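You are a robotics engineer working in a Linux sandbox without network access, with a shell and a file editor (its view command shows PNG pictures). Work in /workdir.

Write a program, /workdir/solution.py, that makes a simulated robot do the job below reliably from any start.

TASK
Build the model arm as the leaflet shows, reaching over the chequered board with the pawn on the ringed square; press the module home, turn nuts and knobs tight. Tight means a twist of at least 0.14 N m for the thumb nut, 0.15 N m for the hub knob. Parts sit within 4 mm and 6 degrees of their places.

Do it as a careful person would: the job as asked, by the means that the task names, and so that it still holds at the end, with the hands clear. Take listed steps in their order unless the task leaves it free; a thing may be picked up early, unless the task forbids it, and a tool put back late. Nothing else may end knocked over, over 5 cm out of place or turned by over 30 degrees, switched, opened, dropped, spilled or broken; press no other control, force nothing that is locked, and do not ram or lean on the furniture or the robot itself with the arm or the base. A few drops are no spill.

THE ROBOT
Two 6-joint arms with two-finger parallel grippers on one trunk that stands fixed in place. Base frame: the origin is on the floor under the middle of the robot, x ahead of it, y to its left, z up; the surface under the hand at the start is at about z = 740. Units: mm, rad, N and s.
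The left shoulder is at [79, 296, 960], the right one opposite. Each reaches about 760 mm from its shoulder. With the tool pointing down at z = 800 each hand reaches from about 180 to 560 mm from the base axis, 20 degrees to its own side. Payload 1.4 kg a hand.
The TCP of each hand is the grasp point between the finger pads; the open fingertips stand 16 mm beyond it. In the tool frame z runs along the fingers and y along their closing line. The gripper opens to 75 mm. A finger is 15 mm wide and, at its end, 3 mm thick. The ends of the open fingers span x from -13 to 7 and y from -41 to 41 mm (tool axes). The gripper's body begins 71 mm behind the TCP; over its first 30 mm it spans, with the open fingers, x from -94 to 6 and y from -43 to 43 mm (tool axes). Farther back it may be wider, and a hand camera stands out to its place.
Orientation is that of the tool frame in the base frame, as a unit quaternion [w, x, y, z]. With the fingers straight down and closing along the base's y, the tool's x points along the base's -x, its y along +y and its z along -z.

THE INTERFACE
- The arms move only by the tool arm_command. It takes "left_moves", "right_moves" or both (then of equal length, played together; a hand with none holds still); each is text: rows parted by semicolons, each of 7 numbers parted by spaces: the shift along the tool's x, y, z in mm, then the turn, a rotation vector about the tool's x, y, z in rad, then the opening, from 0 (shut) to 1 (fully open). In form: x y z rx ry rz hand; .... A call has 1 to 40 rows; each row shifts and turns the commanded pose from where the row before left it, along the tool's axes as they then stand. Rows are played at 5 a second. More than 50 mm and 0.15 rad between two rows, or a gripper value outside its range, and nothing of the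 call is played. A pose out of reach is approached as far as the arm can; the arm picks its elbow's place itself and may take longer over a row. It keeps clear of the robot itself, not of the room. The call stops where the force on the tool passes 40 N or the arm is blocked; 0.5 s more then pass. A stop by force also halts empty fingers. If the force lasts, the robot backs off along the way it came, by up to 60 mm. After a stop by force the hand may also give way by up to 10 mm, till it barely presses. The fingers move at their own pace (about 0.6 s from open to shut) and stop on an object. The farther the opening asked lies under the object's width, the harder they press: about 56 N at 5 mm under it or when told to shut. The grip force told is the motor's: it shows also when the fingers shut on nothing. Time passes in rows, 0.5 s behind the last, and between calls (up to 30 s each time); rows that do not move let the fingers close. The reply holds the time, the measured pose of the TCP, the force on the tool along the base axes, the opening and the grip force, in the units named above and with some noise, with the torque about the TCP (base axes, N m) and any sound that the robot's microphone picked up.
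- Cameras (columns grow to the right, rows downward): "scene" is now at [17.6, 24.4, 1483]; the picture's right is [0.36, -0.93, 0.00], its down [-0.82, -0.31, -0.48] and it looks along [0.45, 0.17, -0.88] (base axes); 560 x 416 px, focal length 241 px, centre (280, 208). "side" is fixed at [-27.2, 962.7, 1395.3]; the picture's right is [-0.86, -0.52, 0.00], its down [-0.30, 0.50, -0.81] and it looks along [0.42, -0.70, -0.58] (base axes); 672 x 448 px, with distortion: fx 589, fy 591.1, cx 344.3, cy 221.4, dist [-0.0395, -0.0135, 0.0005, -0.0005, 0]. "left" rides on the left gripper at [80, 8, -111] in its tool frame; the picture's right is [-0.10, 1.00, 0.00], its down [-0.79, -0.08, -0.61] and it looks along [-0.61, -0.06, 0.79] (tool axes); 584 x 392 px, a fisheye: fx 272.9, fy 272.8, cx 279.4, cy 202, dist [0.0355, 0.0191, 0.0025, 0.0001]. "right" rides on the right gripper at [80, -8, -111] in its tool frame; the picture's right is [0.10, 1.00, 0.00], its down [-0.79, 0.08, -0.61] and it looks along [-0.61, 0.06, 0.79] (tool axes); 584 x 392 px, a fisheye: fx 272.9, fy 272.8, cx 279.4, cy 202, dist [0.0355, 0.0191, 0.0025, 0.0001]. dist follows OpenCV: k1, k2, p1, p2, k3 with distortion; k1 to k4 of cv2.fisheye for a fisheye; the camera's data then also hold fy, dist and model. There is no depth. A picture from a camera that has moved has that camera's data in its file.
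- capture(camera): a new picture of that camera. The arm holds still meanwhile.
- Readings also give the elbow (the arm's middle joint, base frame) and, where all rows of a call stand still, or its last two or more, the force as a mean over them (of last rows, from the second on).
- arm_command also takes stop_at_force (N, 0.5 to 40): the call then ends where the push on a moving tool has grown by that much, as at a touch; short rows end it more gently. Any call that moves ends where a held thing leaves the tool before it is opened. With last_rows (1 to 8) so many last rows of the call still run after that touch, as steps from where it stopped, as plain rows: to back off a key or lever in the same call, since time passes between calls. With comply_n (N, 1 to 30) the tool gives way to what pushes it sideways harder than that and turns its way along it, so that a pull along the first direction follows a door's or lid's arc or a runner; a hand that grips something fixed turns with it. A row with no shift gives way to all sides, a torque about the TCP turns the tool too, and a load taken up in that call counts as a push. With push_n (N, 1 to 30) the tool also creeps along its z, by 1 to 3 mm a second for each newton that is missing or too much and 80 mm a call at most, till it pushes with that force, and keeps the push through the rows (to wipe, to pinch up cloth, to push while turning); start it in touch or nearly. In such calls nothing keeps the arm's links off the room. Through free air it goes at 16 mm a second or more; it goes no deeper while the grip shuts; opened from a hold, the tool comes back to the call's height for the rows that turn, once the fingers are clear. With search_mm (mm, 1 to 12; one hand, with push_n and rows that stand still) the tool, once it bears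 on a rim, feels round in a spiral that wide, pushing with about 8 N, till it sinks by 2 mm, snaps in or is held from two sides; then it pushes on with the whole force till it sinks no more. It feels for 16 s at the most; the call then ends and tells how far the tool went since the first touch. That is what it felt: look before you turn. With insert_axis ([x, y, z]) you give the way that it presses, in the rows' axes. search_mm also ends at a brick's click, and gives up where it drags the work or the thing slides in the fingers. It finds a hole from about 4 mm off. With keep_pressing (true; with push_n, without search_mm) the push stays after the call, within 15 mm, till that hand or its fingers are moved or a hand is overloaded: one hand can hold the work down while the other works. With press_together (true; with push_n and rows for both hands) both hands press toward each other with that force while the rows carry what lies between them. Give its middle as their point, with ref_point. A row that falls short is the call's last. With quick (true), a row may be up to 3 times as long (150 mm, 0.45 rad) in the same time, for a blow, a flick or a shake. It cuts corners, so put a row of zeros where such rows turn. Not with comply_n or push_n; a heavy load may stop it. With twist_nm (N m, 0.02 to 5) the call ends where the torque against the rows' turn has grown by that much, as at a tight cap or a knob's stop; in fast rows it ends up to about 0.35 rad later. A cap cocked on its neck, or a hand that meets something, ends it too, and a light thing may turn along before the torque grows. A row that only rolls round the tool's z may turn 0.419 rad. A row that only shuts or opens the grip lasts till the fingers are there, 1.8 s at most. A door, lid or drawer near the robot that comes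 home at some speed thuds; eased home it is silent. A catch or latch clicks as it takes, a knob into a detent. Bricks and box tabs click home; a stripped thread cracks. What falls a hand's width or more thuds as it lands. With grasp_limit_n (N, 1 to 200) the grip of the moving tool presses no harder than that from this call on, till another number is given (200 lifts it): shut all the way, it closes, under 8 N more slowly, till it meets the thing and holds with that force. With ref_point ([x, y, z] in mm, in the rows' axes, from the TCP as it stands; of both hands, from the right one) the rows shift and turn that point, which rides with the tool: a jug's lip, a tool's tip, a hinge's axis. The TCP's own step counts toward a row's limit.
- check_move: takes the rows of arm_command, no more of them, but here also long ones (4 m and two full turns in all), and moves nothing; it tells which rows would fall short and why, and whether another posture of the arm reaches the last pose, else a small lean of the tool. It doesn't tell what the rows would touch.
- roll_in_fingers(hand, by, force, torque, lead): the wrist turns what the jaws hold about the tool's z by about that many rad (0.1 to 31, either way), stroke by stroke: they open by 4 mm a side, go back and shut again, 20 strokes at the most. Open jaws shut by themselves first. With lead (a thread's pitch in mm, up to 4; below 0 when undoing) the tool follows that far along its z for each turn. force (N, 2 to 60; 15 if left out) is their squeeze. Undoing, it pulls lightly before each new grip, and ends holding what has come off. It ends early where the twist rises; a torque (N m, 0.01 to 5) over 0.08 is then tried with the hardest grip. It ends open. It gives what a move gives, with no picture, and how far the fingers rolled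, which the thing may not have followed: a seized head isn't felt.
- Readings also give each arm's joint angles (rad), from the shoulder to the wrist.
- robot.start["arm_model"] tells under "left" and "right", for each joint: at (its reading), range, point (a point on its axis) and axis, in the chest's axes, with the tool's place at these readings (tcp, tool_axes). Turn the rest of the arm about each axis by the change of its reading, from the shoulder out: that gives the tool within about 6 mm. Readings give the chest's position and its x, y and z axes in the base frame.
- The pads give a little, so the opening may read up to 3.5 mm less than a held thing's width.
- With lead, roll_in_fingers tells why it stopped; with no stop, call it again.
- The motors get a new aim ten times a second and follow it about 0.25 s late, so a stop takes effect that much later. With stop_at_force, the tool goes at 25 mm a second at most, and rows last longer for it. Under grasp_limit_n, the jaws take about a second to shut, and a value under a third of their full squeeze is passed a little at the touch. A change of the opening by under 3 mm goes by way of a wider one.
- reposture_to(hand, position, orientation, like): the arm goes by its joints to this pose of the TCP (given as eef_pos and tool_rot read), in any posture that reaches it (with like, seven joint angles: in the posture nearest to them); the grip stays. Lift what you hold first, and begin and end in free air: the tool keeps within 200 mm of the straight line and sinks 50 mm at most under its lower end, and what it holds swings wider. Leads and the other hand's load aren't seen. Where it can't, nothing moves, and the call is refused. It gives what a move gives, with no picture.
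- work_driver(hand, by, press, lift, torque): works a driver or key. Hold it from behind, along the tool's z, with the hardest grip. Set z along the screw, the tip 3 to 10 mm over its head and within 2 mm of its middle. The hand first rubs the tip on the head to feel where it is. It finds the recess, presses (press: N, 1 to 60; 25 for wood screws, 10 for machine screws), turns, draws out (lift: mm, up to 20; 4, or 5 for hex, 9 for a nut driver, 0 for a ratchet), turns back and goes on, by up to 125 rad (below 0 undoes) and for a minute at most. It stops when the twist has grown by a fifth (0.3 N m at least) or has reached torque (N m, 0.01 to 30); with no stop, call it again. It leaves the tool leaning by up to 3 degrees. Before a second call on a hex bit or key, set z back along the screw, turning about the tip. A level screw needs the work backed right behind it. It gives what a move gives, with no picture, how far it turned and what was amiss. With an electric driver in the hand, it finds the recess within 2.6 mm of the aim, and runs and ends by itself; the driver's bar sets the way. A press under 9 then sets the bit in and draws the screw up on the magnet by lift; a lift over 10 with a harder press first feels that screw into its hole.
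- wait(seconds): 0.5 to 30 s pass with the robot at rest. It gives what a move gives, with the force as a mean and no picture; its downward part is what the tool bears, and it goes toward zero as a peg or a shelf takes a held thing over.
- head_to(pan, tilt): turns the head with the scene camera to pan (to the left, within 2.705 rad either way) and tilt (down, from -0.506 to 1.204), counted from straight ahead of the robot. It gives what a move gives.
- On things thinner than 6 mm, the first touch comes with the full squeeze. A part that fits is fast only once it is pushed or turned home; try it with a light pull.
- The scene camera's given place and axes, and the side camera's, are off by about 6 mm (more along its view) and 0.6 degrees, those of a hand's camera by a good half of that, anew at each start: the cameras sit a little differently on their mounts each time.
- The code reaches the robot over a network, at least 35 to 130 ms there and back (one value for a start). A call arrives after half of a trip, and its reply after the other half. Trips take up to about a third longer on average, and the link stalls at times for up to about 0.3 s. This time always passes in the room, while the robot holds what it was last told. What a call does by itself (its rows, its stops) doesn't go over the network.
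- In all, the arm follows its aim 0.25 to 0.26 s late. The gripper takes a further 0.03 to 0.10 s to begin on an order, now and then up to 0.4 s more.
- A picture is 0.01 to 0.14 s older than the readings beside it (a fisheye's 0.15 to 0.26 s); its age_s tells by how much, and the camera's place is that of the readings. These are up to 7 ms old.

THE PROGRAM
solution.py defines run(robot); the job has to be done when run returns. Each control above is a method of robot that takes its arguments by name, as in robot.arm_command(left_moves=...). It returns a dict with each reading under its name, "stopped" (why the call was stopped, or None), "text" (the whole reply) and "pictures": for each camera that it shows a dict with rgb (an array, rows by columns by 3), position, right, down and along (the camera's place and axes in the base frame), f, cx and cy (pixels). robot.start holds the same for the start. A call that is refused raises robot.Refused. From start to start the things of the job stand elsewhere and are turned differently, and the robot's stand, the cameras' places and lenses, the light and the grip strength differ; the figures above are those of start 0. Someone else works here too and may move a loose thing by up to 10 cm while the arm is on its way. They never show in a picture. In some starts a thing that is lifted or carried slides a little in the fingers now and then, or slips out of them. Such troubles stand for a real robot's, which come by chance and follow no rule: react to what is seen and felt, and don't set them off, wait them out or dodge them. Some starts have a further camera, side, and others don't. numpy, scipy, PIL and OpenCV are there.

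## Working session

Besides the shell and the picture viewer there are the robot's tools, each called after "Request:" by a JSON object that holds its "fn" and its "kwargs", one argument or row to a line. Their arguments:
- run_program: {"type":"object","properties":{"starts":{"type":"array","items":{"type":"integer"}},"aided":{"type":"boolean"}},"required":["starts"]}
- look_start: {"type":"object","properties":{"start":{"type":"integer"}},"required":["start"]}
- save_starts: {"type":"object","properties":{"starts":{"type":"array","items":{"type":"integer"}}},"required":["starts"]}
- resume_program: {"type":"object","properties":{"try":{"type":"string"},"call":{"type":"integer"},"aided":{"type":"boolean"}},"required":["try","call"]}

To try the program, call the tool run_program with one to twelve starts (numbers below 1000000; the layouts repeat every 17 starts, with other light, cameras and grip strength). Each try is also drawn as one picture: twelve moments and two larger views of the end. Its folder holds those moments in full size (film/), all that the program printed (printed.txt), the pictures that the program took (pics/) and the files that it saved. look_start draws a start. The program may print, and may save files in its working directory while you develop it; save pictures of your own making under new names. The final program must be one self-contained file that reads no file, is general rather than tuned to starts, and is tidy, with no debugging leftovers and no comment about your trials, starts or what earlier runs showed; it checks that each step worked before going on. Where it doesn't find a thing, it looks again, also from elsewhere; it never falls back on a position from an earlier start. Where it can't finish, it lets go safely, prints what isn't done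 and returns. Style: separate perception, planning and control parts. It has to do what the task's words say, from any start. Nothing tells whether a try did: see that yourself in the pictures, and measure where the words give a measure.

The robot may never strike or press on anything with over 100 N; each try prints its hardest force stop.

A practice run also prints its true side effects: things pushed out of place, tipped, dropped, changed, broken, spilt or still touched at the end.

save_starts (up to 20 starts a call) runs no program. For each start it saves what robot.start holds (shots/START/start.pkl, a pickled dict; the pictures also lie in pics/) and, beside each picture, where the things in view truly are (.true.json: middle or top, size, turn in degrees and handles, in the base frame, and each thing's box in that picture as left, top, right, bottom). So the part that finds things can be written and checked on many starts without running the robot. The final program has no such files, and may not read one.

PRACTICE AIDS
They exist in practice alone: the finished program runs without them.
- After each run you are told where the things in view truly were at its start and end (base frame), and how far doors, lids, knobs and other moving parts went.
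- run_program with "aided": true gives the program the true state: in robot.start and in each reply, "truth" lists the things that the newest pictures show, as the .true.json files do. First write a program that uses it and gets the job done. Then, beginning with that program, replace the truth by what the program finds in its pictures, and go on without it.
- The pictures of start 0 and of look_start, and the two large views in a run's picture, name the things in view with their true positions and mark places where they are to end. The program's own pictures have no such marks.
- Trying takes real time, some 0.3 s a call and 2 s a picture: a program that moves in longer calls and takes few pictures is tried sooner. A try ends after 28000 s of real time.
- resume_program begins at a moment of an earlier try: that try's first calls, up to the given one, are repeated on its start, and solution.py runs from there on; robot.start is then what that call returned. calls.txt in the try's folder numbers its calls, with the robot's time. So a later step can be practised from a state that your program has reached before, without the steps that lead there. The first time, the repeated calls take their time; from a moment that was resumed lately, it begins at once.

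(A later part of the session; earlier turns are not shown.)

```bash
cd /workdir && cat src/j_builder.py
```

```text
# =============================================================================
# Control: handling the parts
# =============================================================================

FULL_GRIP = 200
SEATED, ALMOST_SEATED = 1.2, 3.0
WIDEST_CIRCLE = 7.6
PRESS_FORCES = (7, 14, 22)
TOUCH_FORCE = 4.0
TIGHT_TWIST = 0.22  # N m, well over what the nuts and knobs need
MOST_TURNS = 11
FAINT_SUPPORT = 0.33


class Fitter(Scout):
    """Picks parts up, feels them into their seats and turns them tight."""

    def landmarks(self, step):
        return dict.fromkeys(step.landmarks, SHAKE)

    # ----- picking up

    def berth(self, step):
        pose = self.belief.pose(step.name)
        if tilt_of(pose) > 30 * DEG:
            return Berth(pose)
        if STAND in self.world.shapes and norm(pose[:2, 3] - self.belief.pose(STAND)[:2, 3]) < 8:
            return Berth(pose, STAND_DEPTH)
        aside, height = self.world.misfit(step)[:2]
        return Berth(pose, max(step.entry + step.hurdle - height, 0) * (aside < 12))

    def pick(self, step, transfer):
        arms, belief, thing, side, grip = self.arms, self.belief, step.name, transfer.side, transfer.grip
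        self.tried_grips.append((side, grip))
        source = self.berth(step)
        rise = headroom(transfer.kind, grip, Berth(source.pose))
        self.travel(side, raised(source.pose @ transfer.approach, rise), transfer.pick_opening)
        self.confirm(step, source)
        goal = belief.pose(thing) @ transfer.approach
        if norm(goal[:2, 3] - belief.tool(side)[:2, 3]) > 3:
            arms.move(side, raised(goal, rise - 4))
        self.descend(goal, grounded=grip.tip < 3)
        self.shut_on(grip)
        self.attach(step, transfer)
        self.rise(source.depth + HOVER + 4, pace=10)

    def confirm(self, step, source):
        """Looks whether a part is still at its berth, and learns its pose there."""
        upsets = {STAND: on_table(8, 10)} if source.depth == STAND_DEPTH else {}
        fit = self.look({**upsets, step.name: on_table(8, 10)})[step.name]
        if not fit.good:
            self.world.lose(step.name, *upsets)
            raise Setback("the part is not where it was")
        change = step_between(source.pose, self.belief.pose(step.name))
        if norm(change[:3]) > 7 or norm(change[3:]) > 8 * DEG * max(step.kind.turns - 2, 1):
            raise Setback("the part has moved")

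    def descend(self, goal, grounded):
        """Lowers the open hand to a pose; `grounded` fingertips go on till they touch."""
        arms, side = self.arms, self.side
        for height in (8, 3.5, 0, 0):
            arms.move(side, raised(goal, height - 2.5 * (grounded and not height)), pace=10)
            offset = step_between(goal, self.belief.tool(side))
            log('  descend', sv(offset), arms.lift_force(side))  #DEV
            if offset[2] < (0.3 if grounded else 1.5):
                return
        if offset[2] > 2.5:
            raise Setback("the fingers have landed on something")

    def shut_on(self, grip):
        self.arms.set_opening(self.side, 0, grasp_limit_n=FULL_GRIP)
        log('  shut', self.arms.width(self.side), grip.width)  #DEV
        if not max(grip.width - 5, 1) < self.arms.width(self.side) < grip.width + 3:
            raise Setback("the fingers have missed the part")

    def attach(self, step, transfer):
        """Notes that a part now rides in a hand, squared and centred by the jaws."""
        belief, thing, side, grip = self.belief, step.name, transfer.side, transfer.grip
        tool = belief.tool(side)
        pose = belief.pose(thing) @ transfer.approach @ inverse(transfer.grasp)
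        middle = transform(pose @ inverse(transfer.kind.lie), (grip.x, grip.y, grip.tip + 3))
        across = pose[:3, :3] @ transfer.grasp[:3, 1]
        flat = grip.across != "any" and transfer.kind.turns != ROUND
        twist = np.cross(across, tool[:3, 1])
        pose = turned(pose, twist if flat else twist * (1, 1, 0), middle)
        pose = shifted(pose, -tool[:3, 1] * ((middle - tool[:3, 3]) @ tool[:3, 1]))
        belief.put(thing, pose, spread(0.01, 0.01), side, side)
        axes = np.c_[np.cross(tool[:3, 1], UP), tool[:3, 1], UP]
        rough = 3 if grip.swing or grip.roll else 1
        belief.loosen([thing], rough ** 2 * spread([1.0, 0.4, 0.7], [0.7, 1.0, 0.7 if flat else 2], axes), middle)
        self.held = thing

    # ----- putting in place

    def carry(self, pose, **options):
        """Takes the held part straight to a pose."""
        self.arms.move(self.side, self.tool_for(pose), **options)

    def tool_for(self, pose):
        return pose @ inverse(self.belief.poses[self.held])

    def offset_from(self, seat):
        return step_between(seat, self.belief.pose(self.held))

    def look_at_load(self, landmarks):
        tool = self.belief.tool(self.side)
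        lever = step_carrier(self.belief.pose(self.held)[:3, 3] - transform(tool, (0, 0, 10)))
        slip = lever @ spread([3, 0.4, 3], [2, 8, 3], tool) @ lever.T
        fit = self.look({**landmarks, self.held: slip})[self.held]
        if fit.support < FAINT_SUPPORT and fit.samples > 40:
            raise Setback("the part is not seen in the fingers")

    def set_down(self, step, pose, opening):
        """Puts the held part on the table."""
        self.travel(self.side, self.tool_for(raised(pose, HOVER + 4)))
        self.line_up(pose, 0)
        self.touch_down(pose)
        rest = lie_at(step.kind, pose).settled(self.belief.pose(step.name))
        self.release(step, opening, rest, on_table(2, 3), None)

    def push(self, step, side, tools):
        """Pushes a bar over the table with the shut fingers, and looks where it has gone."""
        arms, belief, source = self.arms, self.belief, self.berth(step)
        log(' push', side, tools[0][:3, 3], tools[-1][:3, 3] - tools[0][:3, 3], tools[0][:3, 2], tools[0][:3, 0])  #DEV
        self.travel(side, raised(tools[0], HOVER + 4), 0)
        self.confirm(step, source)
        first, *others = (shifted(tool, (belief.pose(step.name) - source.pose)[:3, 3]) for tool in tools)
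        with contextlib.suppress(OutOfReach):
            arms.move(side, raised(first, HOVER))
            self.descend(first, grounded=True)
            for tool in others:
                arms.move(side, raised(tool, 1), pace=5)
                log('  push', sv(step_between(tool, belief.tool(side))), arms.lift_force(side))  #DEV
                check(self, step.name)  #DEV
        arms.relax(side)
        self.rise(25)
        self.world.lose(step.name)
        self.seek(step)

    def release(self, step, opening, pose, doubt, base, depth=0.0):
        """Lets go of the held part, which then has this pose, and lifts the hand clear of it."""
        tips = transform(self.belief.tool(self.side), (0, 0, FINGERTIP))[2] - 5
        self.arms.relax(self.side)
        self.belief.put(step.name, pose, doubt, base)
        self.held = None
        self.arms.set_opening(self.side, opening)
        self.rise(max(step.kind.shape.at(pose).height, pose[2, 3] + depth) + HOVER - tips, rest=1)

    def insert(self, step, pose, opening):
        """Brings the held part over its seat, turned as this pose is, feels it in and lets go."""
        world = self.world
        turn = nearest_turn(step.kind, world.seat(step), pose)
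        self.arms.heard_snap = False
        for _ in range(4):
            with contextlib.suppress(OutOfReach):
                if self.offer(step, turn):
                    break
            self.arms.relax(self.side)
            self.rise(max(step.entry + step.hurdle + HOVER - self.offset_from(world.seat(step))[2], 0), pace=8)
            self.belief.loosen([self.held], spread(0.3, 0.7))
            world.jostle(step.base)
        else:
            raise Setback("the part does not go in")
        if step is not STOWING:
            world.mounted.append(step.name)
        self.release(step, opening, raised(world.seat(step), step.drive * (step.kind in SCREWED)),
                     spread([0.7, 0.7, 0.7], [1, 1, 2]), step.base, step.entry + step.hurdle)
        world.jostle(step.base)

    def offer(self, step, turn):
        """Makes one try at getting the held part on to its seat; tells whether it has got there."""
        self.travel(self.side, self.vantage(step, self.world.seat(step) @ turn))
        self.look_at_load(self.landmarks(step))
        check(self, step.name)  #DEV
        seat = self.world.seat(step) @ turn
        self.line_up(seat @ level_pose(z=step.entry), step.hurdle)
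        if not step.entry:
            self.touch_down(seat)
            return True
        return (self.feel_in(step.kind, seat @ level_pose(z=step.drive), step.entry - step.drive)
                and (step.kind is not MODULE or self.press_home(seat)))

    def vantage(self, step, seat):
        """A tool pose that has the held part over its seat and the seat's rim or pins in view."""
        side = self.side
        marks = self.world.all_but(step.name).edges[:, :3]
        local = transform(inverse(seat), marks)
        marks = marks[(np.abs(local[:, 2] - step.entry) < 3) & (norm(local[:, :2]) < step.kind.shape.radius + 3)]
        width = round(self.arms.width(side))
        return self.planner(step.name).vantage(
            side, self.tool_for(raised(seat, step.entry + step.hurdle + HOVER)), hand_hull(width) + self.load(),
            hand_shape(width) + self.load(), self.belief.poses[CAMERAS[side]], marks)

    def line_up(self, mouth, hurdle):
        """Brings the held part over the mouth, and lowers it, correcting, till it is about to touch."""
        for _ in range(2):
            if norm(self.offset_from(mouth)[:2]) > 4:
                self.carry(raised(mouth, hurdle + HOVER - 2))
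        for height in (6, 4, 2.5, 2, 1.5):
            self.carry(raised(mouth, height))
            offset = self.offset_from(mouth)
            log('  line', sv(offset), self.arms.lift_force(self.side))  #DEV
            check(self, self.held, False)  #DEV
            touching = offset[2] < 0.8 or height < 4 and self.arms.lift_force(self.side) > TOUCH_FORCE
            if touching or offset[2] < 4 and norm(offset[:2]) < 0.9:
                break

    def touch_down(self, pose):
        """Lowers the held part till it has a pose or bears on what is under it."""
        for depth in (3.5, 5.5):
            if self.offset_from(pose)[2] > SEATED and self.arms.lift_force(self.side) < TOUCH_FORCE:
                self.carry(raised(pose, -depth), pace=4, free=False)
                log('  touch', sv(self.offset_from(pose)), self.arms.lift_force(self.side))  #DEV

    def feel_in(self, kind, seat, entry):
        """Lowers the held part, and rubs it round in widening circles where it sticks.

        On the rim the hand corrects its aim; once the part is in, the hand gives way to it.
        """
        lowest = self.offset_from(seat)[2]
        radius, force, aim = 0.0, 0.0, np.zeros(3)
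        for _ in range(30):
            way = 1 if radius else min(7 if lowest > entry - 1 else 12, lowest + 3.5)
            end = self.rub(kind, shifted(seat @ level_pose(z=lowest - way), aim), radius, force)
            offset = transform(inverse(seat), self.belief.pose(self.held)[:3, 3])
            astray = seat[:3, :2] @ offset[:2]
            sunk, lowest = lowest - offset[2], min(lowest, offset[2])
            inside, push = lowest < entry - 2.5, self.arms.lift_force(self.side)
            log('  feel r%.1f' % radius, sv(self.offset_from(seat)), push, force, aim)  #DEV
            check(self, self.held, False)  #DEV
            if inside and norm(astray) > 4.5 + 0.4 * radius:
                return False
            if lowest < SEATED or lowest < ALMOST_SEATED and radius > 2:
                return True
            aim += 0.5 * (astray - 0.3 * end - aim) if inside else 0.4 * (0.7 * end - astray)
            if sunk > (2 if radius else 0.55 * way):
                radius = force = 0.0
            elif not radius and push < 1.2 and force < 0.5:
                force += 0.8
            else:
                force = np.clip(force + 0.4 * ((2.2 if inside else 1.2) - push), 0.8, 4)
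                radius = max(radius + 1, 1.5)
            if radius > WIDEST_CIRCLE:
                break
        return kind in SCREWED and inside

    def rub(self, kind, pose, radius, force):
        """Presses the held part toward a pose, circling and twisting; returns where the circle ends."""
        arms, side = self.arms, self.side
        centre = stepped(arms.command_for(side, self.tool_for(pose)), force * arms.sag(side, pose[:3, 3]))
        if not radius:
            arms.glide(side, centre, 4)
            return np.zeros(3)
        pivot = centre[:3, 3] + pose[:3, 3] - self.tool_for(pose)[:3, 3]
        twist = min(0.45 * radius / kind.shape.radius, 8 * DEG) * (kind.turns != ROUND)
        angles = 8.8 * radius + 0.88 * np.arange(10)
        shifts = radius * np.c_[np.cos(angles), np.sin(angles), 0 * angles]
        arms.play({side: [shifted(turned(centre, UP * twist * np.sin(1.37 * angle), pivot), shift)
                          for angle, shift in zip(angles, shifts)]})
        return shifts[-1]

    def press_home(self, seat):
        """Presses the held part harder and harder till it snaps in."""
        arms, side = self.arms, self.side
        for force in PRESS_FORCES:
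            if not arms.heard_snap:
                arms.glide(side, stepped(arms.reading(side), force * arms.sag(side, seat[:3, 3])), 6)
                log('  press', force, sv(self.offset_from(seat)), arms.reply[side + '_force'])  #DEV
        return arms.heard_snap

    # ----- turning

    def screw(self, step):
        """Turns a nut or knob down, stroke by stroke, till it is tight on two strokes running."""
        arms, world = self.arms, self.world
        grip = Grip(0, 0, "y", step.kind.grips[0].width, 6.5)
        seat = levelled(world.seat(step))
        side, first, angle = self.planner(step.name).stroke(grip, seat)
        if not angle:
            raise Setback("there is no room to turn it")
        log(' stroke', side, angle / DEG, np.arccos(-first[2, 2]) / DEG)  #DEV
        grasp, opening = inverse(seat) @ first, grip.width + 2 * STROKE_GAP
        pace = min(0.4, 22 / (44 + 200 * norm(first[:2, 2])))
        self.travel(side, raised(first, 26), opening)
        resisted = False
        for stroke in range(int(2 * np.pi * MOST_TURNS / angle)):
            if stroke % 5 == 0:
                world.jostle((*step.landmarks, BOARD)[0])
                self.look(self.landmarks(step))
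                seat[:3, 3] = world.seat(step)[:3, 3]
            if stroke == 0:
                arms.move(side, raised(seat @ grasp, 20))
                self.descend(seat @ grasp, False)
            self.settle(seat @ grasp)
            self.shut_on(grip)
            stopped = self.turn(seat, grasp, *((min(angle, 0.9), 0.1) if resisted else (angle, pace)))
            check(self, step.base)  #DEV
            arms.set_opening(side, opening)
            if stopped and resisted:
                self.belief.put(step.name, world.seat(step), spread(0.5, 1), step.base)
                return self.rise(26, rest=1)
            resisted = stopped
            self.turn_back(seat, grasp, pace)
        raise Setback("it does not get tight")

    def settle(self, goal):
        """Corrects the hand's pose if it has come to rest too far from the goal."""
        for _ in range(2):
            offset = step_between(goal, self.belief.tool(self.side))
            log('  settle', sv(offset))  #DEV
            if norm(offset[:3]) < 2.5:
                return
            self.arms.move(self.side, goal)

    def turn(self, seat, grasp, angle, pace):
        """Turns the shut hand clockwise about the seat; tells whether the twist has stopped it."""
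        tools = [seat @ level_pose(z=-1.5 * share, yaw=-share * angle) @ grasp
                 for share in eased(int(angle / pace) + 1)]
        try:
            self.arms.play({self.side: [self.arms.command_for(self.side, tool) for tool in tools]},
                           quick=pace > ROW_TURN, twist_nm=TIGHT_TWIST)
        except OutOfReach:
            pass
        except Setback as stop:
            if "torque grew" in str(stop):
                return True
            if "left the tool" not in str(stop):
                raise
        log('  turned', self.arms.width(self.side), sv(step_between(tools[-1], self.belief.tool(self.side))), self.arms.reply[self.side + '_torque'][2])  #DEV
        return False

    def turn_back(self, seat, grasp, pace):
        """Swings the open hand back round the seat to where its strokes begin."""
        arms, side = self.arms, self.side
        angle = wrap(-yaw_of(inverse(seat) @ self.belief.tool(side) @ inverse(grasp)) - 2) + 2
        tools = [seat @ level_pose(yaw=(share - 1) * angle) @ grasp for share in eased(int(abs(angle) / pace) + 1)]
        with contextlib.suppress(OutOfReach):
            arms.play({side: [arms.command_for(side, tool) for tool in tools]}, quick=True)
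            arms.retrim(side, 0.5)

    def straighten(self, step):
        """Turns a link, within the play of its hub, to the way that the leaflet shows it."""
        arms, belief, thing = self.arms, self.belief, step.name
        straight_pose = belief.pose(thing) @ level_pose(yaw=-self.world.skew(thing))
        transfer = self.planner(thing).transfer(step.kind, Berth(belief.pose(thing)), Berth(straight_pose))
        log(' straighten', thing, self.world.skew(thing) / DEG, transfer and (transfer.side, transfer.grip))  #DEV
        if not transfer or transfer.grip.askew:
            return
        side = transfer.side
        self.travel(side, raised(belief.pose(thing) @ transfer.grasp, 30), transfer.pick_opening)
        self.look({thing: SHAKE})
        self.descend(belief.pose(thing) @ transfer.grasp, False)
        self.shut_on(transfer.grip)
        goal = belief.pose(thing) @ level_pose(yaw=-self.world.skew(thing)) @ transfer.grasp
        goal[2, 3] = belief.tool(side)[2, 3]
        for _ in range(3):
            arms.move(side, goal)
            log('  twisted', sv(step_between(goal, belief.tool(side))), arms.reply[side + '_torque'][2])  #DEV
        arms.relax(side)
        arms.set_opening(side, transfer.pick_opening)
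        self.world.move(thing, belief.pose(thing) @ level_pose(yaw=-self.world.skew(thing)), on_table(0.3, 2))
        self.rise(30, rest=1)
        self.look({thing: SHAKE})
        log(' skew', self.world.skew(thing) / DEG)  #DEV
        check(self, thing)  #DEV


# =============================================================================
# Control: the job
# =============================================================================

ATTEMPTS = 8
MOST_MOVES, MOST_PUSHES = 6, 9
GROSS_MISFIT = np.array([4.5, 5.0, 8 * DEG])
LARGEST_SKEW = 1.5 * DEG


class Builder(Fitter):
    """Takes the leaflet's steps in their order, and takes each up again till it has worked."""

    def planner_when_due(self, step):
        """A planner for a step's part, with the parts of all earlier steps in their places."""
        earlier = [other for other in STEPS[:STEPS.index(step)] if other.name not in self.world.mounted]
        planner = self.planner(step.name, *(other.name for other in earlier))
        model = joined(other.kind.shape.at(self.world.leaflet_seat(other.name)) for other in earlier)
        return Planner(planner.reaches, planner.things + model)

    def draw_nearer(self, step):
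        """Pushes a bar that is hard to pick up to a place where that is easier."""
        for _ in range(MOST_PUSHES * (step.kind in BARS)):
            planner, source = self.planner(step.name), self.berth(step)
            pickup = planner.transfer(step.kind, source, None)
            cost = pickup.cost if pickup else np.inf
            push = cost > HARD_PICKUP and planner.first_push(step.kind, source.pose, cost - 0.3)
            log(' push?', cost, source.pose[:2, 3], yaw_of(source.pose) / DEG) if cost > HARD_PICKUP else 0  #DEV
            if not push:
                return
            self.push(step, *push)

    def fetch(self, step):
        """Brings a part nearer beforehand if the growing model would make it hard to pick up."""
        self.draw_nearer(step)
        source, now, later = self.berth(step), self.planner(step.name), self.planner_when_due(step)
        kind = lie_at(step.kind, source.pose)
        pickup = now.transfer(kind, source, None)
        if not pickup or kind is not step.kind:
            return
        when_due = later.transfer(kind, source, None, pickup.cost + 0.5)
        if when_due and not later.is_tight(when_due, source):
            return
        target = Berth(self.world.leaflet_seat(step.name), step.entry + step.hurdle)
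        for leg in now.detour(kind, source, target, self.world.table, later)[:1]:
            log('== fetch', step.name, leg.side, leg.cost, leg.grip, leg.target.pose[:3, 3])  #DEV
            self.pick(step, leg)
            self.set_down(step, leg.target.pose, leg.release_opening)

    def place(self, step):
        """Takes a part to its seat; if need be, it is first stood up or put down on the way."""
        world, thing = self.world, step.name
        self.draw_nearer(step)
        for _ in range(MOST_MOVES):
            source, target = self.berth(step), Berth(world.seat(step), step.entry + step.hurdle)
            planner, kind = self.planner(thing), lie_at(step.kind, source.pose)
            fallen = step.kind not in (kind, MODEL_GRIPPER)
            route = planner.righting(kind, source, world.table) if fallen else planner.route(kind, source, target, world.table)
            log('==', thing, 'FALLEN' * fallen, [(t.side, round(t.cost, 1), tuple(round(x, 2) if isinstance(x, float) else x for x in vars(t.grip).values()), round(np.arcsin(-(kind.lie @ t.grasp)[2, 0]) / DEG)) for t in route])  #DEV
            leg = route[0] if route else planner.turnabout(kind, source, world.table)
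            if not leg:
                break
            self.pick(step, leg)
            if len(route) == 1 and not fallen:
                return self.insert(step, leg.target.pose, leg.release_opening)
            self.set_down(step, leg.target.pose, leg.release_opening)
            if kind is not step.kind:
                world.lose(thing)
                self.seek(step)
        raise Setback("no hand can take it to its place")

    def inspect(self, step):
        """Looks whether a part is on its seat, in case of doubt also from other sides."""
        world, thing = self.world, step.name
        point, best = world.seat(step)[:3, 3], 0.0
        drive = np.array([0, step.drive / 2, 0])
        for aside in (0, 70, -70):
            if aside and not self.overlook(self.side, point, aside, 10):
                continue
            fit = self.look({**self.landmarks(step), thing: spread([2, 2, 4], [4, 4, 5])})[thing]
            log(' misfit', fit.good, world.misfit(step) / (1, 1, DEG))  #DEV
            check(self, thing)  #DEV
            best = max(best, fit.support)
            seated = (np.abs(world.misfit(step) - drive) < GROSS_MISFIT + drive).all()
            if seated and best > GOOD_SUPPORT - 0.08 * bool(aside):
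                return
        world.mounted.remove(thing)
        if best < GOOD_SUPPORT:
            world.lose(thing)
        raise Setback("the part does not sit right")

    def note_drop(self, step):
        """Works out where to look for a part that has left the fingers."""
        world, self.held = self.world, None
        if world.misfit(step)[0] < 6:
            self.belief.put(step.name, world.seat(step) @ level_pose(z=step.drive), spread(1, 2), step.base)
            world.mounted.append(step.name)
        elif self.berth(step).depth == STAND_DEPTH:
            self.belief.put(step.name, raised(self.belief.pose(STAND), STAND_FLOOR), spread(1, 2), STAND)
        else:
            world.lose(step.name)

    def recover(self, step, setback):
        """Leaves the working hand empty and clear after a setback."""
        arms, side = self.arms, self.side
        if side:
            arms.relax(side)
            if self.held and arms.width(side) < 1.5:
                self.note_drop(step)
            if not self.held and not arms.openings[side]:
                arms.set_opening(side, min(arms.width(side) + 12, FULL_OPENING))
            self.rise(self.berth(step).depth + 5 if self.held else 25)
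        if isinstance(setback, BoardLost):
            self.refind_board()
        if self.held:
            self.put_aside(step)

    def put_aside(self, step):
        """Puts the held part down where it can be picked up anew."""
        width = round(self.arms.width(self.side))
        opening, grasp = min(width + 12, FULL_OPENING), inverse(self.belief.poses[self.held])
        if step.kind is MODEL_GRIPPER and STAND in self.world.shapes:
            reach = self.belief.reach(self.side)
            poses = self.world.seat(STOWING) @ [level_pose(yaw=yaw) for yaw in (0, np.pi)]
            costs = reach_cost(reach, poses @ grasp, STAND_DEPTH + HOVER)
            if costs.min() < np.inf:
                return self.insert(STOWING, poses[costs.argmin()], opening)
        spot = self.planner(self.held).resting_place(step.kind, self.side, grasp, width, self.world.table)
        if spot is None:
            raise Setback("there is no room to put the part down")
        self.set_down(step, spot.pose, opening)

    def persist(self, action, step):
        """Does something with a step's part, and after a setback does it again."""
        trouble = None
        self.tried_grips.clear()
        for _ in range(ATTEMPTS):
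            try:
                if trouble:
                    self.recover(step, trouble)
                if step.name not in self.world.shapes:
                    self.seek(step)
                return action(step)
            except Setback as setback:
                trouble = setback
                log('SETBACK', step.name, setback)  #DEV
        raise trouble

    def attempt(self, action, step):
        """Does something that the job can go on without."""
        try:
            self.persist(action, step)
        except Setback as setback:
            self.recover(step, setback)

    def mount(self, step):
        if step.name not in self.world.mounted:
            self.place(step)
        if step.kind in SCREWED:
            self.screw(step)
        else:
            self.inspect(step)

    def true_up(self):
        """Straightens the links that are mounted."""
        for step in [step for step in STEPS if step.kind in LINKS and step.name in self.world.mounted] * 3:
            if abs(self.world.skew(step.name)) > LARGEST_SKEW:
                self.attempt(self.straighten, step)

    def take_step(self, step):
        if step is STEPS[0] or step.kind is UPPER_ARM:
            for later in STEPS[STEPS.index(step) + 1:]:
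                if later.name in self.world.shapes:
                    self.attempt(self.fetch, later)
        self.persist(self.mount, step)
        if step.kind is HUB_KNOB or step is STEPS[-1]:
            self.true_up()

    def withdraw(self, step, setback):
        """Puts down what is held and takes the hands clear, as far as that can be done."""
        for action in (lambda: self.recover(step, setback), self.park):
            try:
                action()
            except Setback as trouble:
                print(f"Could not withdraw fully: {trouble}.")


def run(robot):
    builder, remaining = Builder(robot), list(STEPS)
    try:
        builder.survey()
        while remaining:
            builder.take_step(remaining[0])
            print(f"In place: {remaining.pop(0).name}.")
        builder.park()
        print("The model arm is built.")
    except Setback as setback:
        print(f"Stopped: {setback}. Not done: {', '.join(step.name for step in remaining) or 'parking'}.")
        builder.withdraw(STEP_OF.get(builder.held, STEPS[-1]), setback)
```

```bash
cd /workdir && cat src/i_hands.py src/h_arms.py
```

```text
# =============================================================================
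# Control: looking and moving about
# =============================================================================

# Poses of a hand as bearing (degrees, outward), radius, height and lean (degrees).
PARKED = (35, 290, 935, -8)
INNER_LOOKOUTS = ((-38, 420, 930, 8), (-35, 520, 930, 22), (-45, 290, 930, -8), (-5, 290, 930, -8))
OUTER_LOOKOUTS = ((-5, 420, 930, 8), (-10, 520, 930, 22), (25, 520, 930, 22), (30, 420, 930, 8), PARKED)
HEAD_POSES = ((0.1, 0.95), (-0.15, 1.05), (0.35, 0.85))
NUDGE = on_table(3, 1.5)
SHAKE = spread([1.5, 1.5, 1], [2, 2, 3])


class BoardLost(Setback):
    """The baseboard is not where it was."""


class Scout:
    """Moves the hands through free air, one at a time, and finds things with their cameras."""

    def __init__(self, robot):
        self.robot = robot
        self.arms = Arms(robot)
        self.belief = self.arms.belief
        self.world = World(self.belief)
        self.side = None
        self.held = None
        self.tried_grips = []

    def planner(self, *without):
        return Planner({side: self.belief.reach(side) for side in SIDES}, self.world.all_but(*without),
                       self.tried_grips)

    def load(self):
        """The held part's shape in the tool frame."""
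        return self.world.shapes[self.held].at(self.belief.poses[self.held]) if self.held else Shape()

    def travel(self, side, goal, opening=None):
        """Takes a hand, with what it holds, to a pose; the other hand makes way first."""
        if self.side not in (None, side):
            self.park()
        self.side = side
        hull = hand_hull(round(max(self.arms.width(side), opening or 0))) + self.load()
        if opening is not None:
            self.arms.openings[side] = opening
        for _ in range(3):
            corners = self.planner(self.held).path(side, self.belief.tool(side), goal, hull, PATH_GAP)
            if corners is None:
                break
            with contextlib.suppress(OutOfReach):
                return self.arms.follow(side, corners, goal)
        raise Setback("there is no free way")

    def park(self):
        if self.side:
            self.travel(self.side, self.lookout(self.side, PARKED))
            self.side = None

    def rise(self, height, **options):
        """Lifts the working hand straight up, leaning it if that is beyond its reach."""
        tool = self.belief.tool(self.side)
        goal = raised(tool, height)
        if self.belief.reach(self.side).margin(goal) < 0:
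            goal = lifted(self.belief.reach(self.side), tool, goal[2, 3], np.inf)
        self.arms.trims[self.side][2] += 3
        with contextlib.suppress(OutOfReach):
            self.arms.move(self.side, goal, **options)

    def capture(self, camera):
        return self.robot.capture(camera=camera)["pictures"][camera]

    def look(self, upsets):
        """Takes a picture with the working hand, and fits the baseboard and other things to it.

        `upsets` gives for each thing the covariance of a step that it may have made.
        """
        view, fits = View(self.capture(self.side)), {}
        for thing, upset in {BOARD: NUDGE, **upsets}.items():
            self.world.aim(view, self.side, self.arms.width(self.side))
            fits[thing] = self.world.observe(view, self.side, thing, upset)
            if fits[BOARD].samples > 300 and fits[BOARD].support < 0.42:
                raise BoardLost("the baseboard is not where it was")
        return fits

    def snapshot(self, side, upset=None):
        """A picture with all that it takes to aim it later; the baseboard in it is put to use now."""
        shot = View(self.capture(side)), side, self.arms.width(side), self.belief.postures[side]
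        self.world.observe(self.world.aim(*shot), side, BOARD, upset)
        return shot

    def lookout(self, side, place):
        return self.arms.kinematics[side].pose_at(*place)

    def scan(self, finder):
        """The pose that a finder first makes out as the head looks round, or None."""
        for pan, tilt in HEAD_POSES:
            self.robot.head_to(pan=pan, tilt=tilt)
            pose = finder(View(self.capture("scene")))
            if pose is not None:
                return pose
        return None

    def survey(self):
        """Finds the baseboard and the parts, and learns the arms' errors on the way."""
        arms, world = self.arms, self.world
        unsure = [side for side in SIDES
                  if not world.mount_camera(side, self.robot.start["pictures"][side], arms.width(side))]
        arms.sweep({side: self.lookout(side, PARKED) for side in SIDES})
        for side in unsure:
            world.mount_camera(side, self.capture(side), arms.width(side))
        board = self.scan(find_baseboard)
        if board is None:
            raise Setback("the baseboard is nowhere to be seen")
        leaflet = self.scan(lambda view: find_leaflet(view, board))
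        world.add(BOARD, BASEBOARD.shape, board, on_table(8, 1.0))
        rounds = [((side,), place) for side in SIDES for place in INNER_LOOKOUTS]
        shots = []
        for sides, place in rounds + [(SIDES, place) for place in OUTER_LOOKOUTS]:
            arms.sweep({side: self.lookout(side, place) for side in sides})
            shots += [self.snapshot(side) for side in sides]
        views = [world.aim(*shot) for shot in shots]
        if leaflet is not None:
            world.scenery = LEAFLET_SHAPE.at(self.belief.pose(BOARD) @ inverse(board) @ leaflet)
        table_map = TableMap(views, world.all_but())
        world.table = table_map.table
        missing = world.find(views, STEPS)
        world.scenery += table_map.clutter(world.all_but())
        log('missing', [step.name for step in missing])  #DEV

    def overlook(self, side, point, aside=0.0, back=40.0):
        """Takes a hand high above and somewhat short of a point, if it can get there."""
        reach, obstacles = self.belief.reach(side), self.planner(self.held).obstacles
        hull = hand_hull(FULL_OPENING) + self.load()
        offset = point - reach.arm.base
        radius = np.clip(norm(offset[:2]) - back, 270, 540)
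        bearing = (np.arctan2(offset[1], offset[0]) + aside / radius) / DEG * np.sign(reach.arm.base[1])
        tool = reach.arm.pose_at(bearing, radius, 0, np.interp(radius, (290, 420, 540), (-8, 8, 24)))
        for height in (890, 930, 970, 1010):
            pose = lifted(reach, tool, height, np.inf)
            if reach.margin(pose) > LEAST_MARGIN and obstacles.gap(hull, pose, 25) >= 25:
                self.travel(side, pose, None if self.held else FULL_OPENING)
                return True
        return False

    def refind_board(self):
        """Finds the baseboard anew, with all that is mounted on it."""
        self.park()
        belief, board = self.belief, self.scan(find_baseboard)
        self.world.move(BOARD, belief.pose(BOARD) if board is None else board, on_table(10, 1.5))
        for side in SIDES:
            if side == belief.carriers.get(self.held, side) and self.overlook(side, belief.pose(BOARD)[:3, 3]):
                self.snapshot(side, NUDGE)

    def seek(self, step):
        """Looks for a lost part, first round where it was last seen and then all over the table."""
        point = self.world.last_seen.get(step.name, self.belief.pose(BOARD)[:3, 3])
        near = [(side, point, *offsets) for side in sorted(SIDES, key=lambda side: norm(
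            point - self.arms.kinematics[side].base))[:1] for offsets in ((70, 20), (0, 120), (-70, 20))]
        everywhere = [(side, self.lookout(side, place)[:3, 3], 0, 0)
                      for side in SIDES for place in INNER_LOOKOUTS + OUTER_LOOKOUTS]
        shots = []
        for lookouts in (near, everywhere):
            shots += [self.snapshot(side, NUDGE) for side, *place in lookouts if self.overlook(side, *place)]
            if shots and not self.world.find([self.world.aim(*shot) for shot in shots], [step], fallen=True):
                log('found', step.name, self.belief.pose(step.name)[:3, 3], self.belief.pose(step.name)[:3, 2])  #DEV
                return
        raise Setback("the part is nowhere to be seen")
# =============================================================================
# Control: moving the arms
# =============================================================================

ROW_SHIFT, ROW_TURN, CALL_ROWS = 46.0, 0.145, 40
ERROR_PACE = 0.018  # rad a row by which the error of a joint's reading can change
JOINT_STIFFNESS = np.array([80, 80, 80, 10, 10, 10.0])  # N m per rad
LARGEST_TRIM = np.r_[12, 12, 14, np.full(3, 3 * DEG)]


class Setback(Exception):
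    """Something has not gone as planned; the step can be taken up again."""


class OutOfReach(Setback):
    """An arm has stopped short of a pose."""


def eased(count):
    """Shares of a way for rows that start and end gently."""
    weights = np.r_[0.5, np.ones(max(count - 1, 0)), 0.5, 0.2]
    return np.cumsum(weights) / weights.sum()


def rows_between(start, end, shift=ROW_SHIFT, turn=ROW_TURN):
    step = step_between(start, end)
    return int(max(norm(step[:3]) / shift, norm(step[3:]) / turn)) + 1


def straight(start, end, shares):
    return [stepped(start, step_between(start, end) * share) for share in shares]


class Arms:
    """Sends rows to the robot and keeps the belief abreast of its readings.

    An arm's trim is the step by which its command has lately led its reading in free air.
    """

    def __init__(self, robot):
        start = robot.start
        chest = make_pose(start["chest position"], orthonormal(np.transpose(start["chest axes"])))
        self.robot, self.reply = robot, start
        self.kinematics = {side: Kinematics(start["arm_model"][side], chest) for side in SIDES}
        self.belief = Belief(self.kinematics)
        self.commands = {side: self.reading(side) for side in SIDES}
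        self.trims = {side: np.zeros(6) for side in SIDES}
        self.openings = {side: min(self.width(side), FULL_OPENING) for side in SIDES}
        self.heard_snap = False
        self._take(start)

    def joints(self, side):
        return np.array(self.reply[f"{side}_joint angles"])[MOVING_JOINTS]

    def reading(self, side):
        return make_pose(self.reply[f"{side}_eef_pos"],
                         self.kinematics[side].forward(self.joints(side))[:3, :3])

    def width(self, side):
        return self.reply[f"{side}_gripper_width"]

    def lift_force(self, side):
        """The upward force on the tool, as the shoulder bears it: the elbow's friction drops out."""
        arm, force = self.kinematics[side], self.reply[f"{side}_force"]
        points = arm.chain(self.joints(side))[0]
        lever = points[4] - points[1]
        return force[2] - arm.outward(points[4]) @ force * lever[2] / norm(lever[:2])

    def _take(self, reply):
        self.reply = reply
        self.heard_snap |= any(sound in reply["text"].partition("heard:")[2] for sound in ("snap", "click"))
        for side in SIDES:
            force = self.lift_force(side)
            self.belief.arm_moved(side, self.reading(side), self.joints(side),
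                                  UP * (force - np.clip(force, -2, 1.5)))

    def play(self, paths, **options):
        """Commands each given hand through its poses, which are meant as readings."""
        sides, last, poses = list(paths), [self.commands[side] for side in paths], []
        turn = ROW_TURN * (3 if options.get("quick") else 1)
        for goals in zip(*(map(self.kinematics[side].unstretched, path) for side, path in paths.items())):
            count = max(max(rows_between(a, b, ROW_SHIFT, turn), self._rows_to_keep_true(side, a, b))
                        for side, a, b in zip(sides, last, goals))
            poses += zip(*(straight(a, b, np.arange(1, count + 1) / count) for a, b in zip(last, goals)))
            last = goals
        for first in range(0, len(poses), CALL_ROWS):
            self._call(dict(zip(sides, zip(*poses[first:first + CALL_ROWS]))), options)

    def _rows_to_keep_true(self, side, start, end):
        """How many rows a move needs so that the true joints keep up with their readings."""
        joints = self.kinematics[side].joints([start, end])
        if np.isnan(joints).any():
            return 1
        return int(np.ptp([self.belief.joint_errors(side, row) for row in joints], axis=0).max() / ERROR_PACE) + 1

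    def _call(self, paths, options):
        moves = {}
        for side, poses in paths.items():
            steps = [inverse(a) @ b for a, b in zip((self.commands[side], *poses), poses)]
            rows = [np.r_[step[:3, 3], rotation_vector(step), self.openings[side] / FULL_OPENING]
                    for step in steps]
            moves[f"{side}_moves"] = "; ".join(" ".join(f"{value:.5f}" for value in row) for row in rows)
        try:
            reply = self.robot.arm_command(**moves, **options)
        except self.robot.Refused as refusal:
            raise Setback(refusal) from refusal
        self.commands.update({side: make_pose(poses[-1][:3, 3], orthonormal(poses[-1][:3, :3]))
                              for side, poses in paths.items()})
        self._take(reply)
        if reply["stopped"] or "approached as far as" in reply["text"]:
            self.commands.update({side: self.reading(side) for side in paths})
            self.trims.update({side: np.zeros(6) for side in paths})
            raise Setback(reply["stopped"]) if reply["stopped"] else OutOfReach("a pose was out of reach")

    def sweep(self, goals):
        """Takes hands to readings by turning their joints evenly."""
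        ways = {side: (self.kinematics[side], self.joints(side), self.kinematics[side].joints(goal))
                for side, goal in goals.items()}
        shares = eased(max(self._rows_for(*way) for way in ways.values()))
        self.play({side: [arm.forward(first + (last - first) * share) for share in (*shares, 1, 1)]
                   for side, (arm, first, last) in ways.items()})

    @staticmethod
    def _rows_for(arm, first, last):
        poses = [arm.forward(joints) for joints in np.linspace(first, last, 5)]
        return max(rows_between(a, b, ROW_SHIFT / 4.6, ROW_TURN / 4.1) for a, b in itertools.pairwise(poses))

    def follow(self, side, corners, goal):
        """Passes through rows of joint angles, and ends with the tool truly at the goal."""
        arm, poses = self.kinematics[side], []
        for first, last in itertools.pairwise(corners):
            poses += [arm.forward(first + (last - first) * share)
                      for share in eased(self._rows_for(arm, first, last))]
        end = stepped(self.belief.reading_for(side, goal), self.trims[side] / 2)
        rest = step_between(poses[-1], end)
        self.play({side: [stepped(pose, rest * (i + 1) / len(poses)) for i, pose in enumerate(poses)]
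                   + [end]})
        self.retrim(side, 0.8)

    def retrim(self, side, gain):
        """Updates the trim; what lasts of it is an error in the tally of the commands."""
        lead = step_between(self.reading(side), self.commands[side])
        self.trims[side] += gain * (lead.clip(-LARGEST_TRIM, LARGEST_TRIM) - self.trims[side])
        lasting = 0.12 * self.trims[side]
        self.commands[side] = stepped(self.commands[side], -lasting)
        self.trims[side] -= lasting

    def command_for(self, side, tool):
        """The command that takes the tool to a true pose."""
        return stepped(self.belief.reading_for(side, tool), self.trims[side])

    def glide(self, side, command, pace, rest=0):
        """Goes straight to a command at `pace` mm a row, then rests for some rows."""
        count = rows_between(self.commands[side], command, pace, 0.1)
        shares = eased(count) if count > 2 else (0.5, 1)
        self.play({side: straight(self.commands[side], command, shares) + [command] * rest})

    def move(self, side, tool, pace=15.0, rest=0, free=True):
        """Takes the tool straight to a true pose; `free` tells that nothing will be in its way."""
        self.glide(side, self.command_for(side, tool), pace, rest)
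        if free:
            self.retrim(side, 0.7)

    def set_opening(self, side, opening, **options):
        self.openings[side] = opening
        self.play({side: [self.commands[side]]}, **options)

    def relax(self, side):
        """Brings the command back to where the tool is, so that it barely presses."""
        self.glide(side, stepped(self.reading(side), self.trims[side] / 2), 12)

    def sag(self, side, point):
        """The step of the command that makes a tool at rest press down by 1 N more at a point."""
        jacobian = self.kinematics[side].jacobian_and_load(self.joints(side))[0]
        wrench = np.r_[-UP, np.cross(point - self.belief.tool(side)[:3, 3], -UP)] / 1000
        return jacobian @ (jacobian.T @ wrench / JOINT_STIFFNESS)
```

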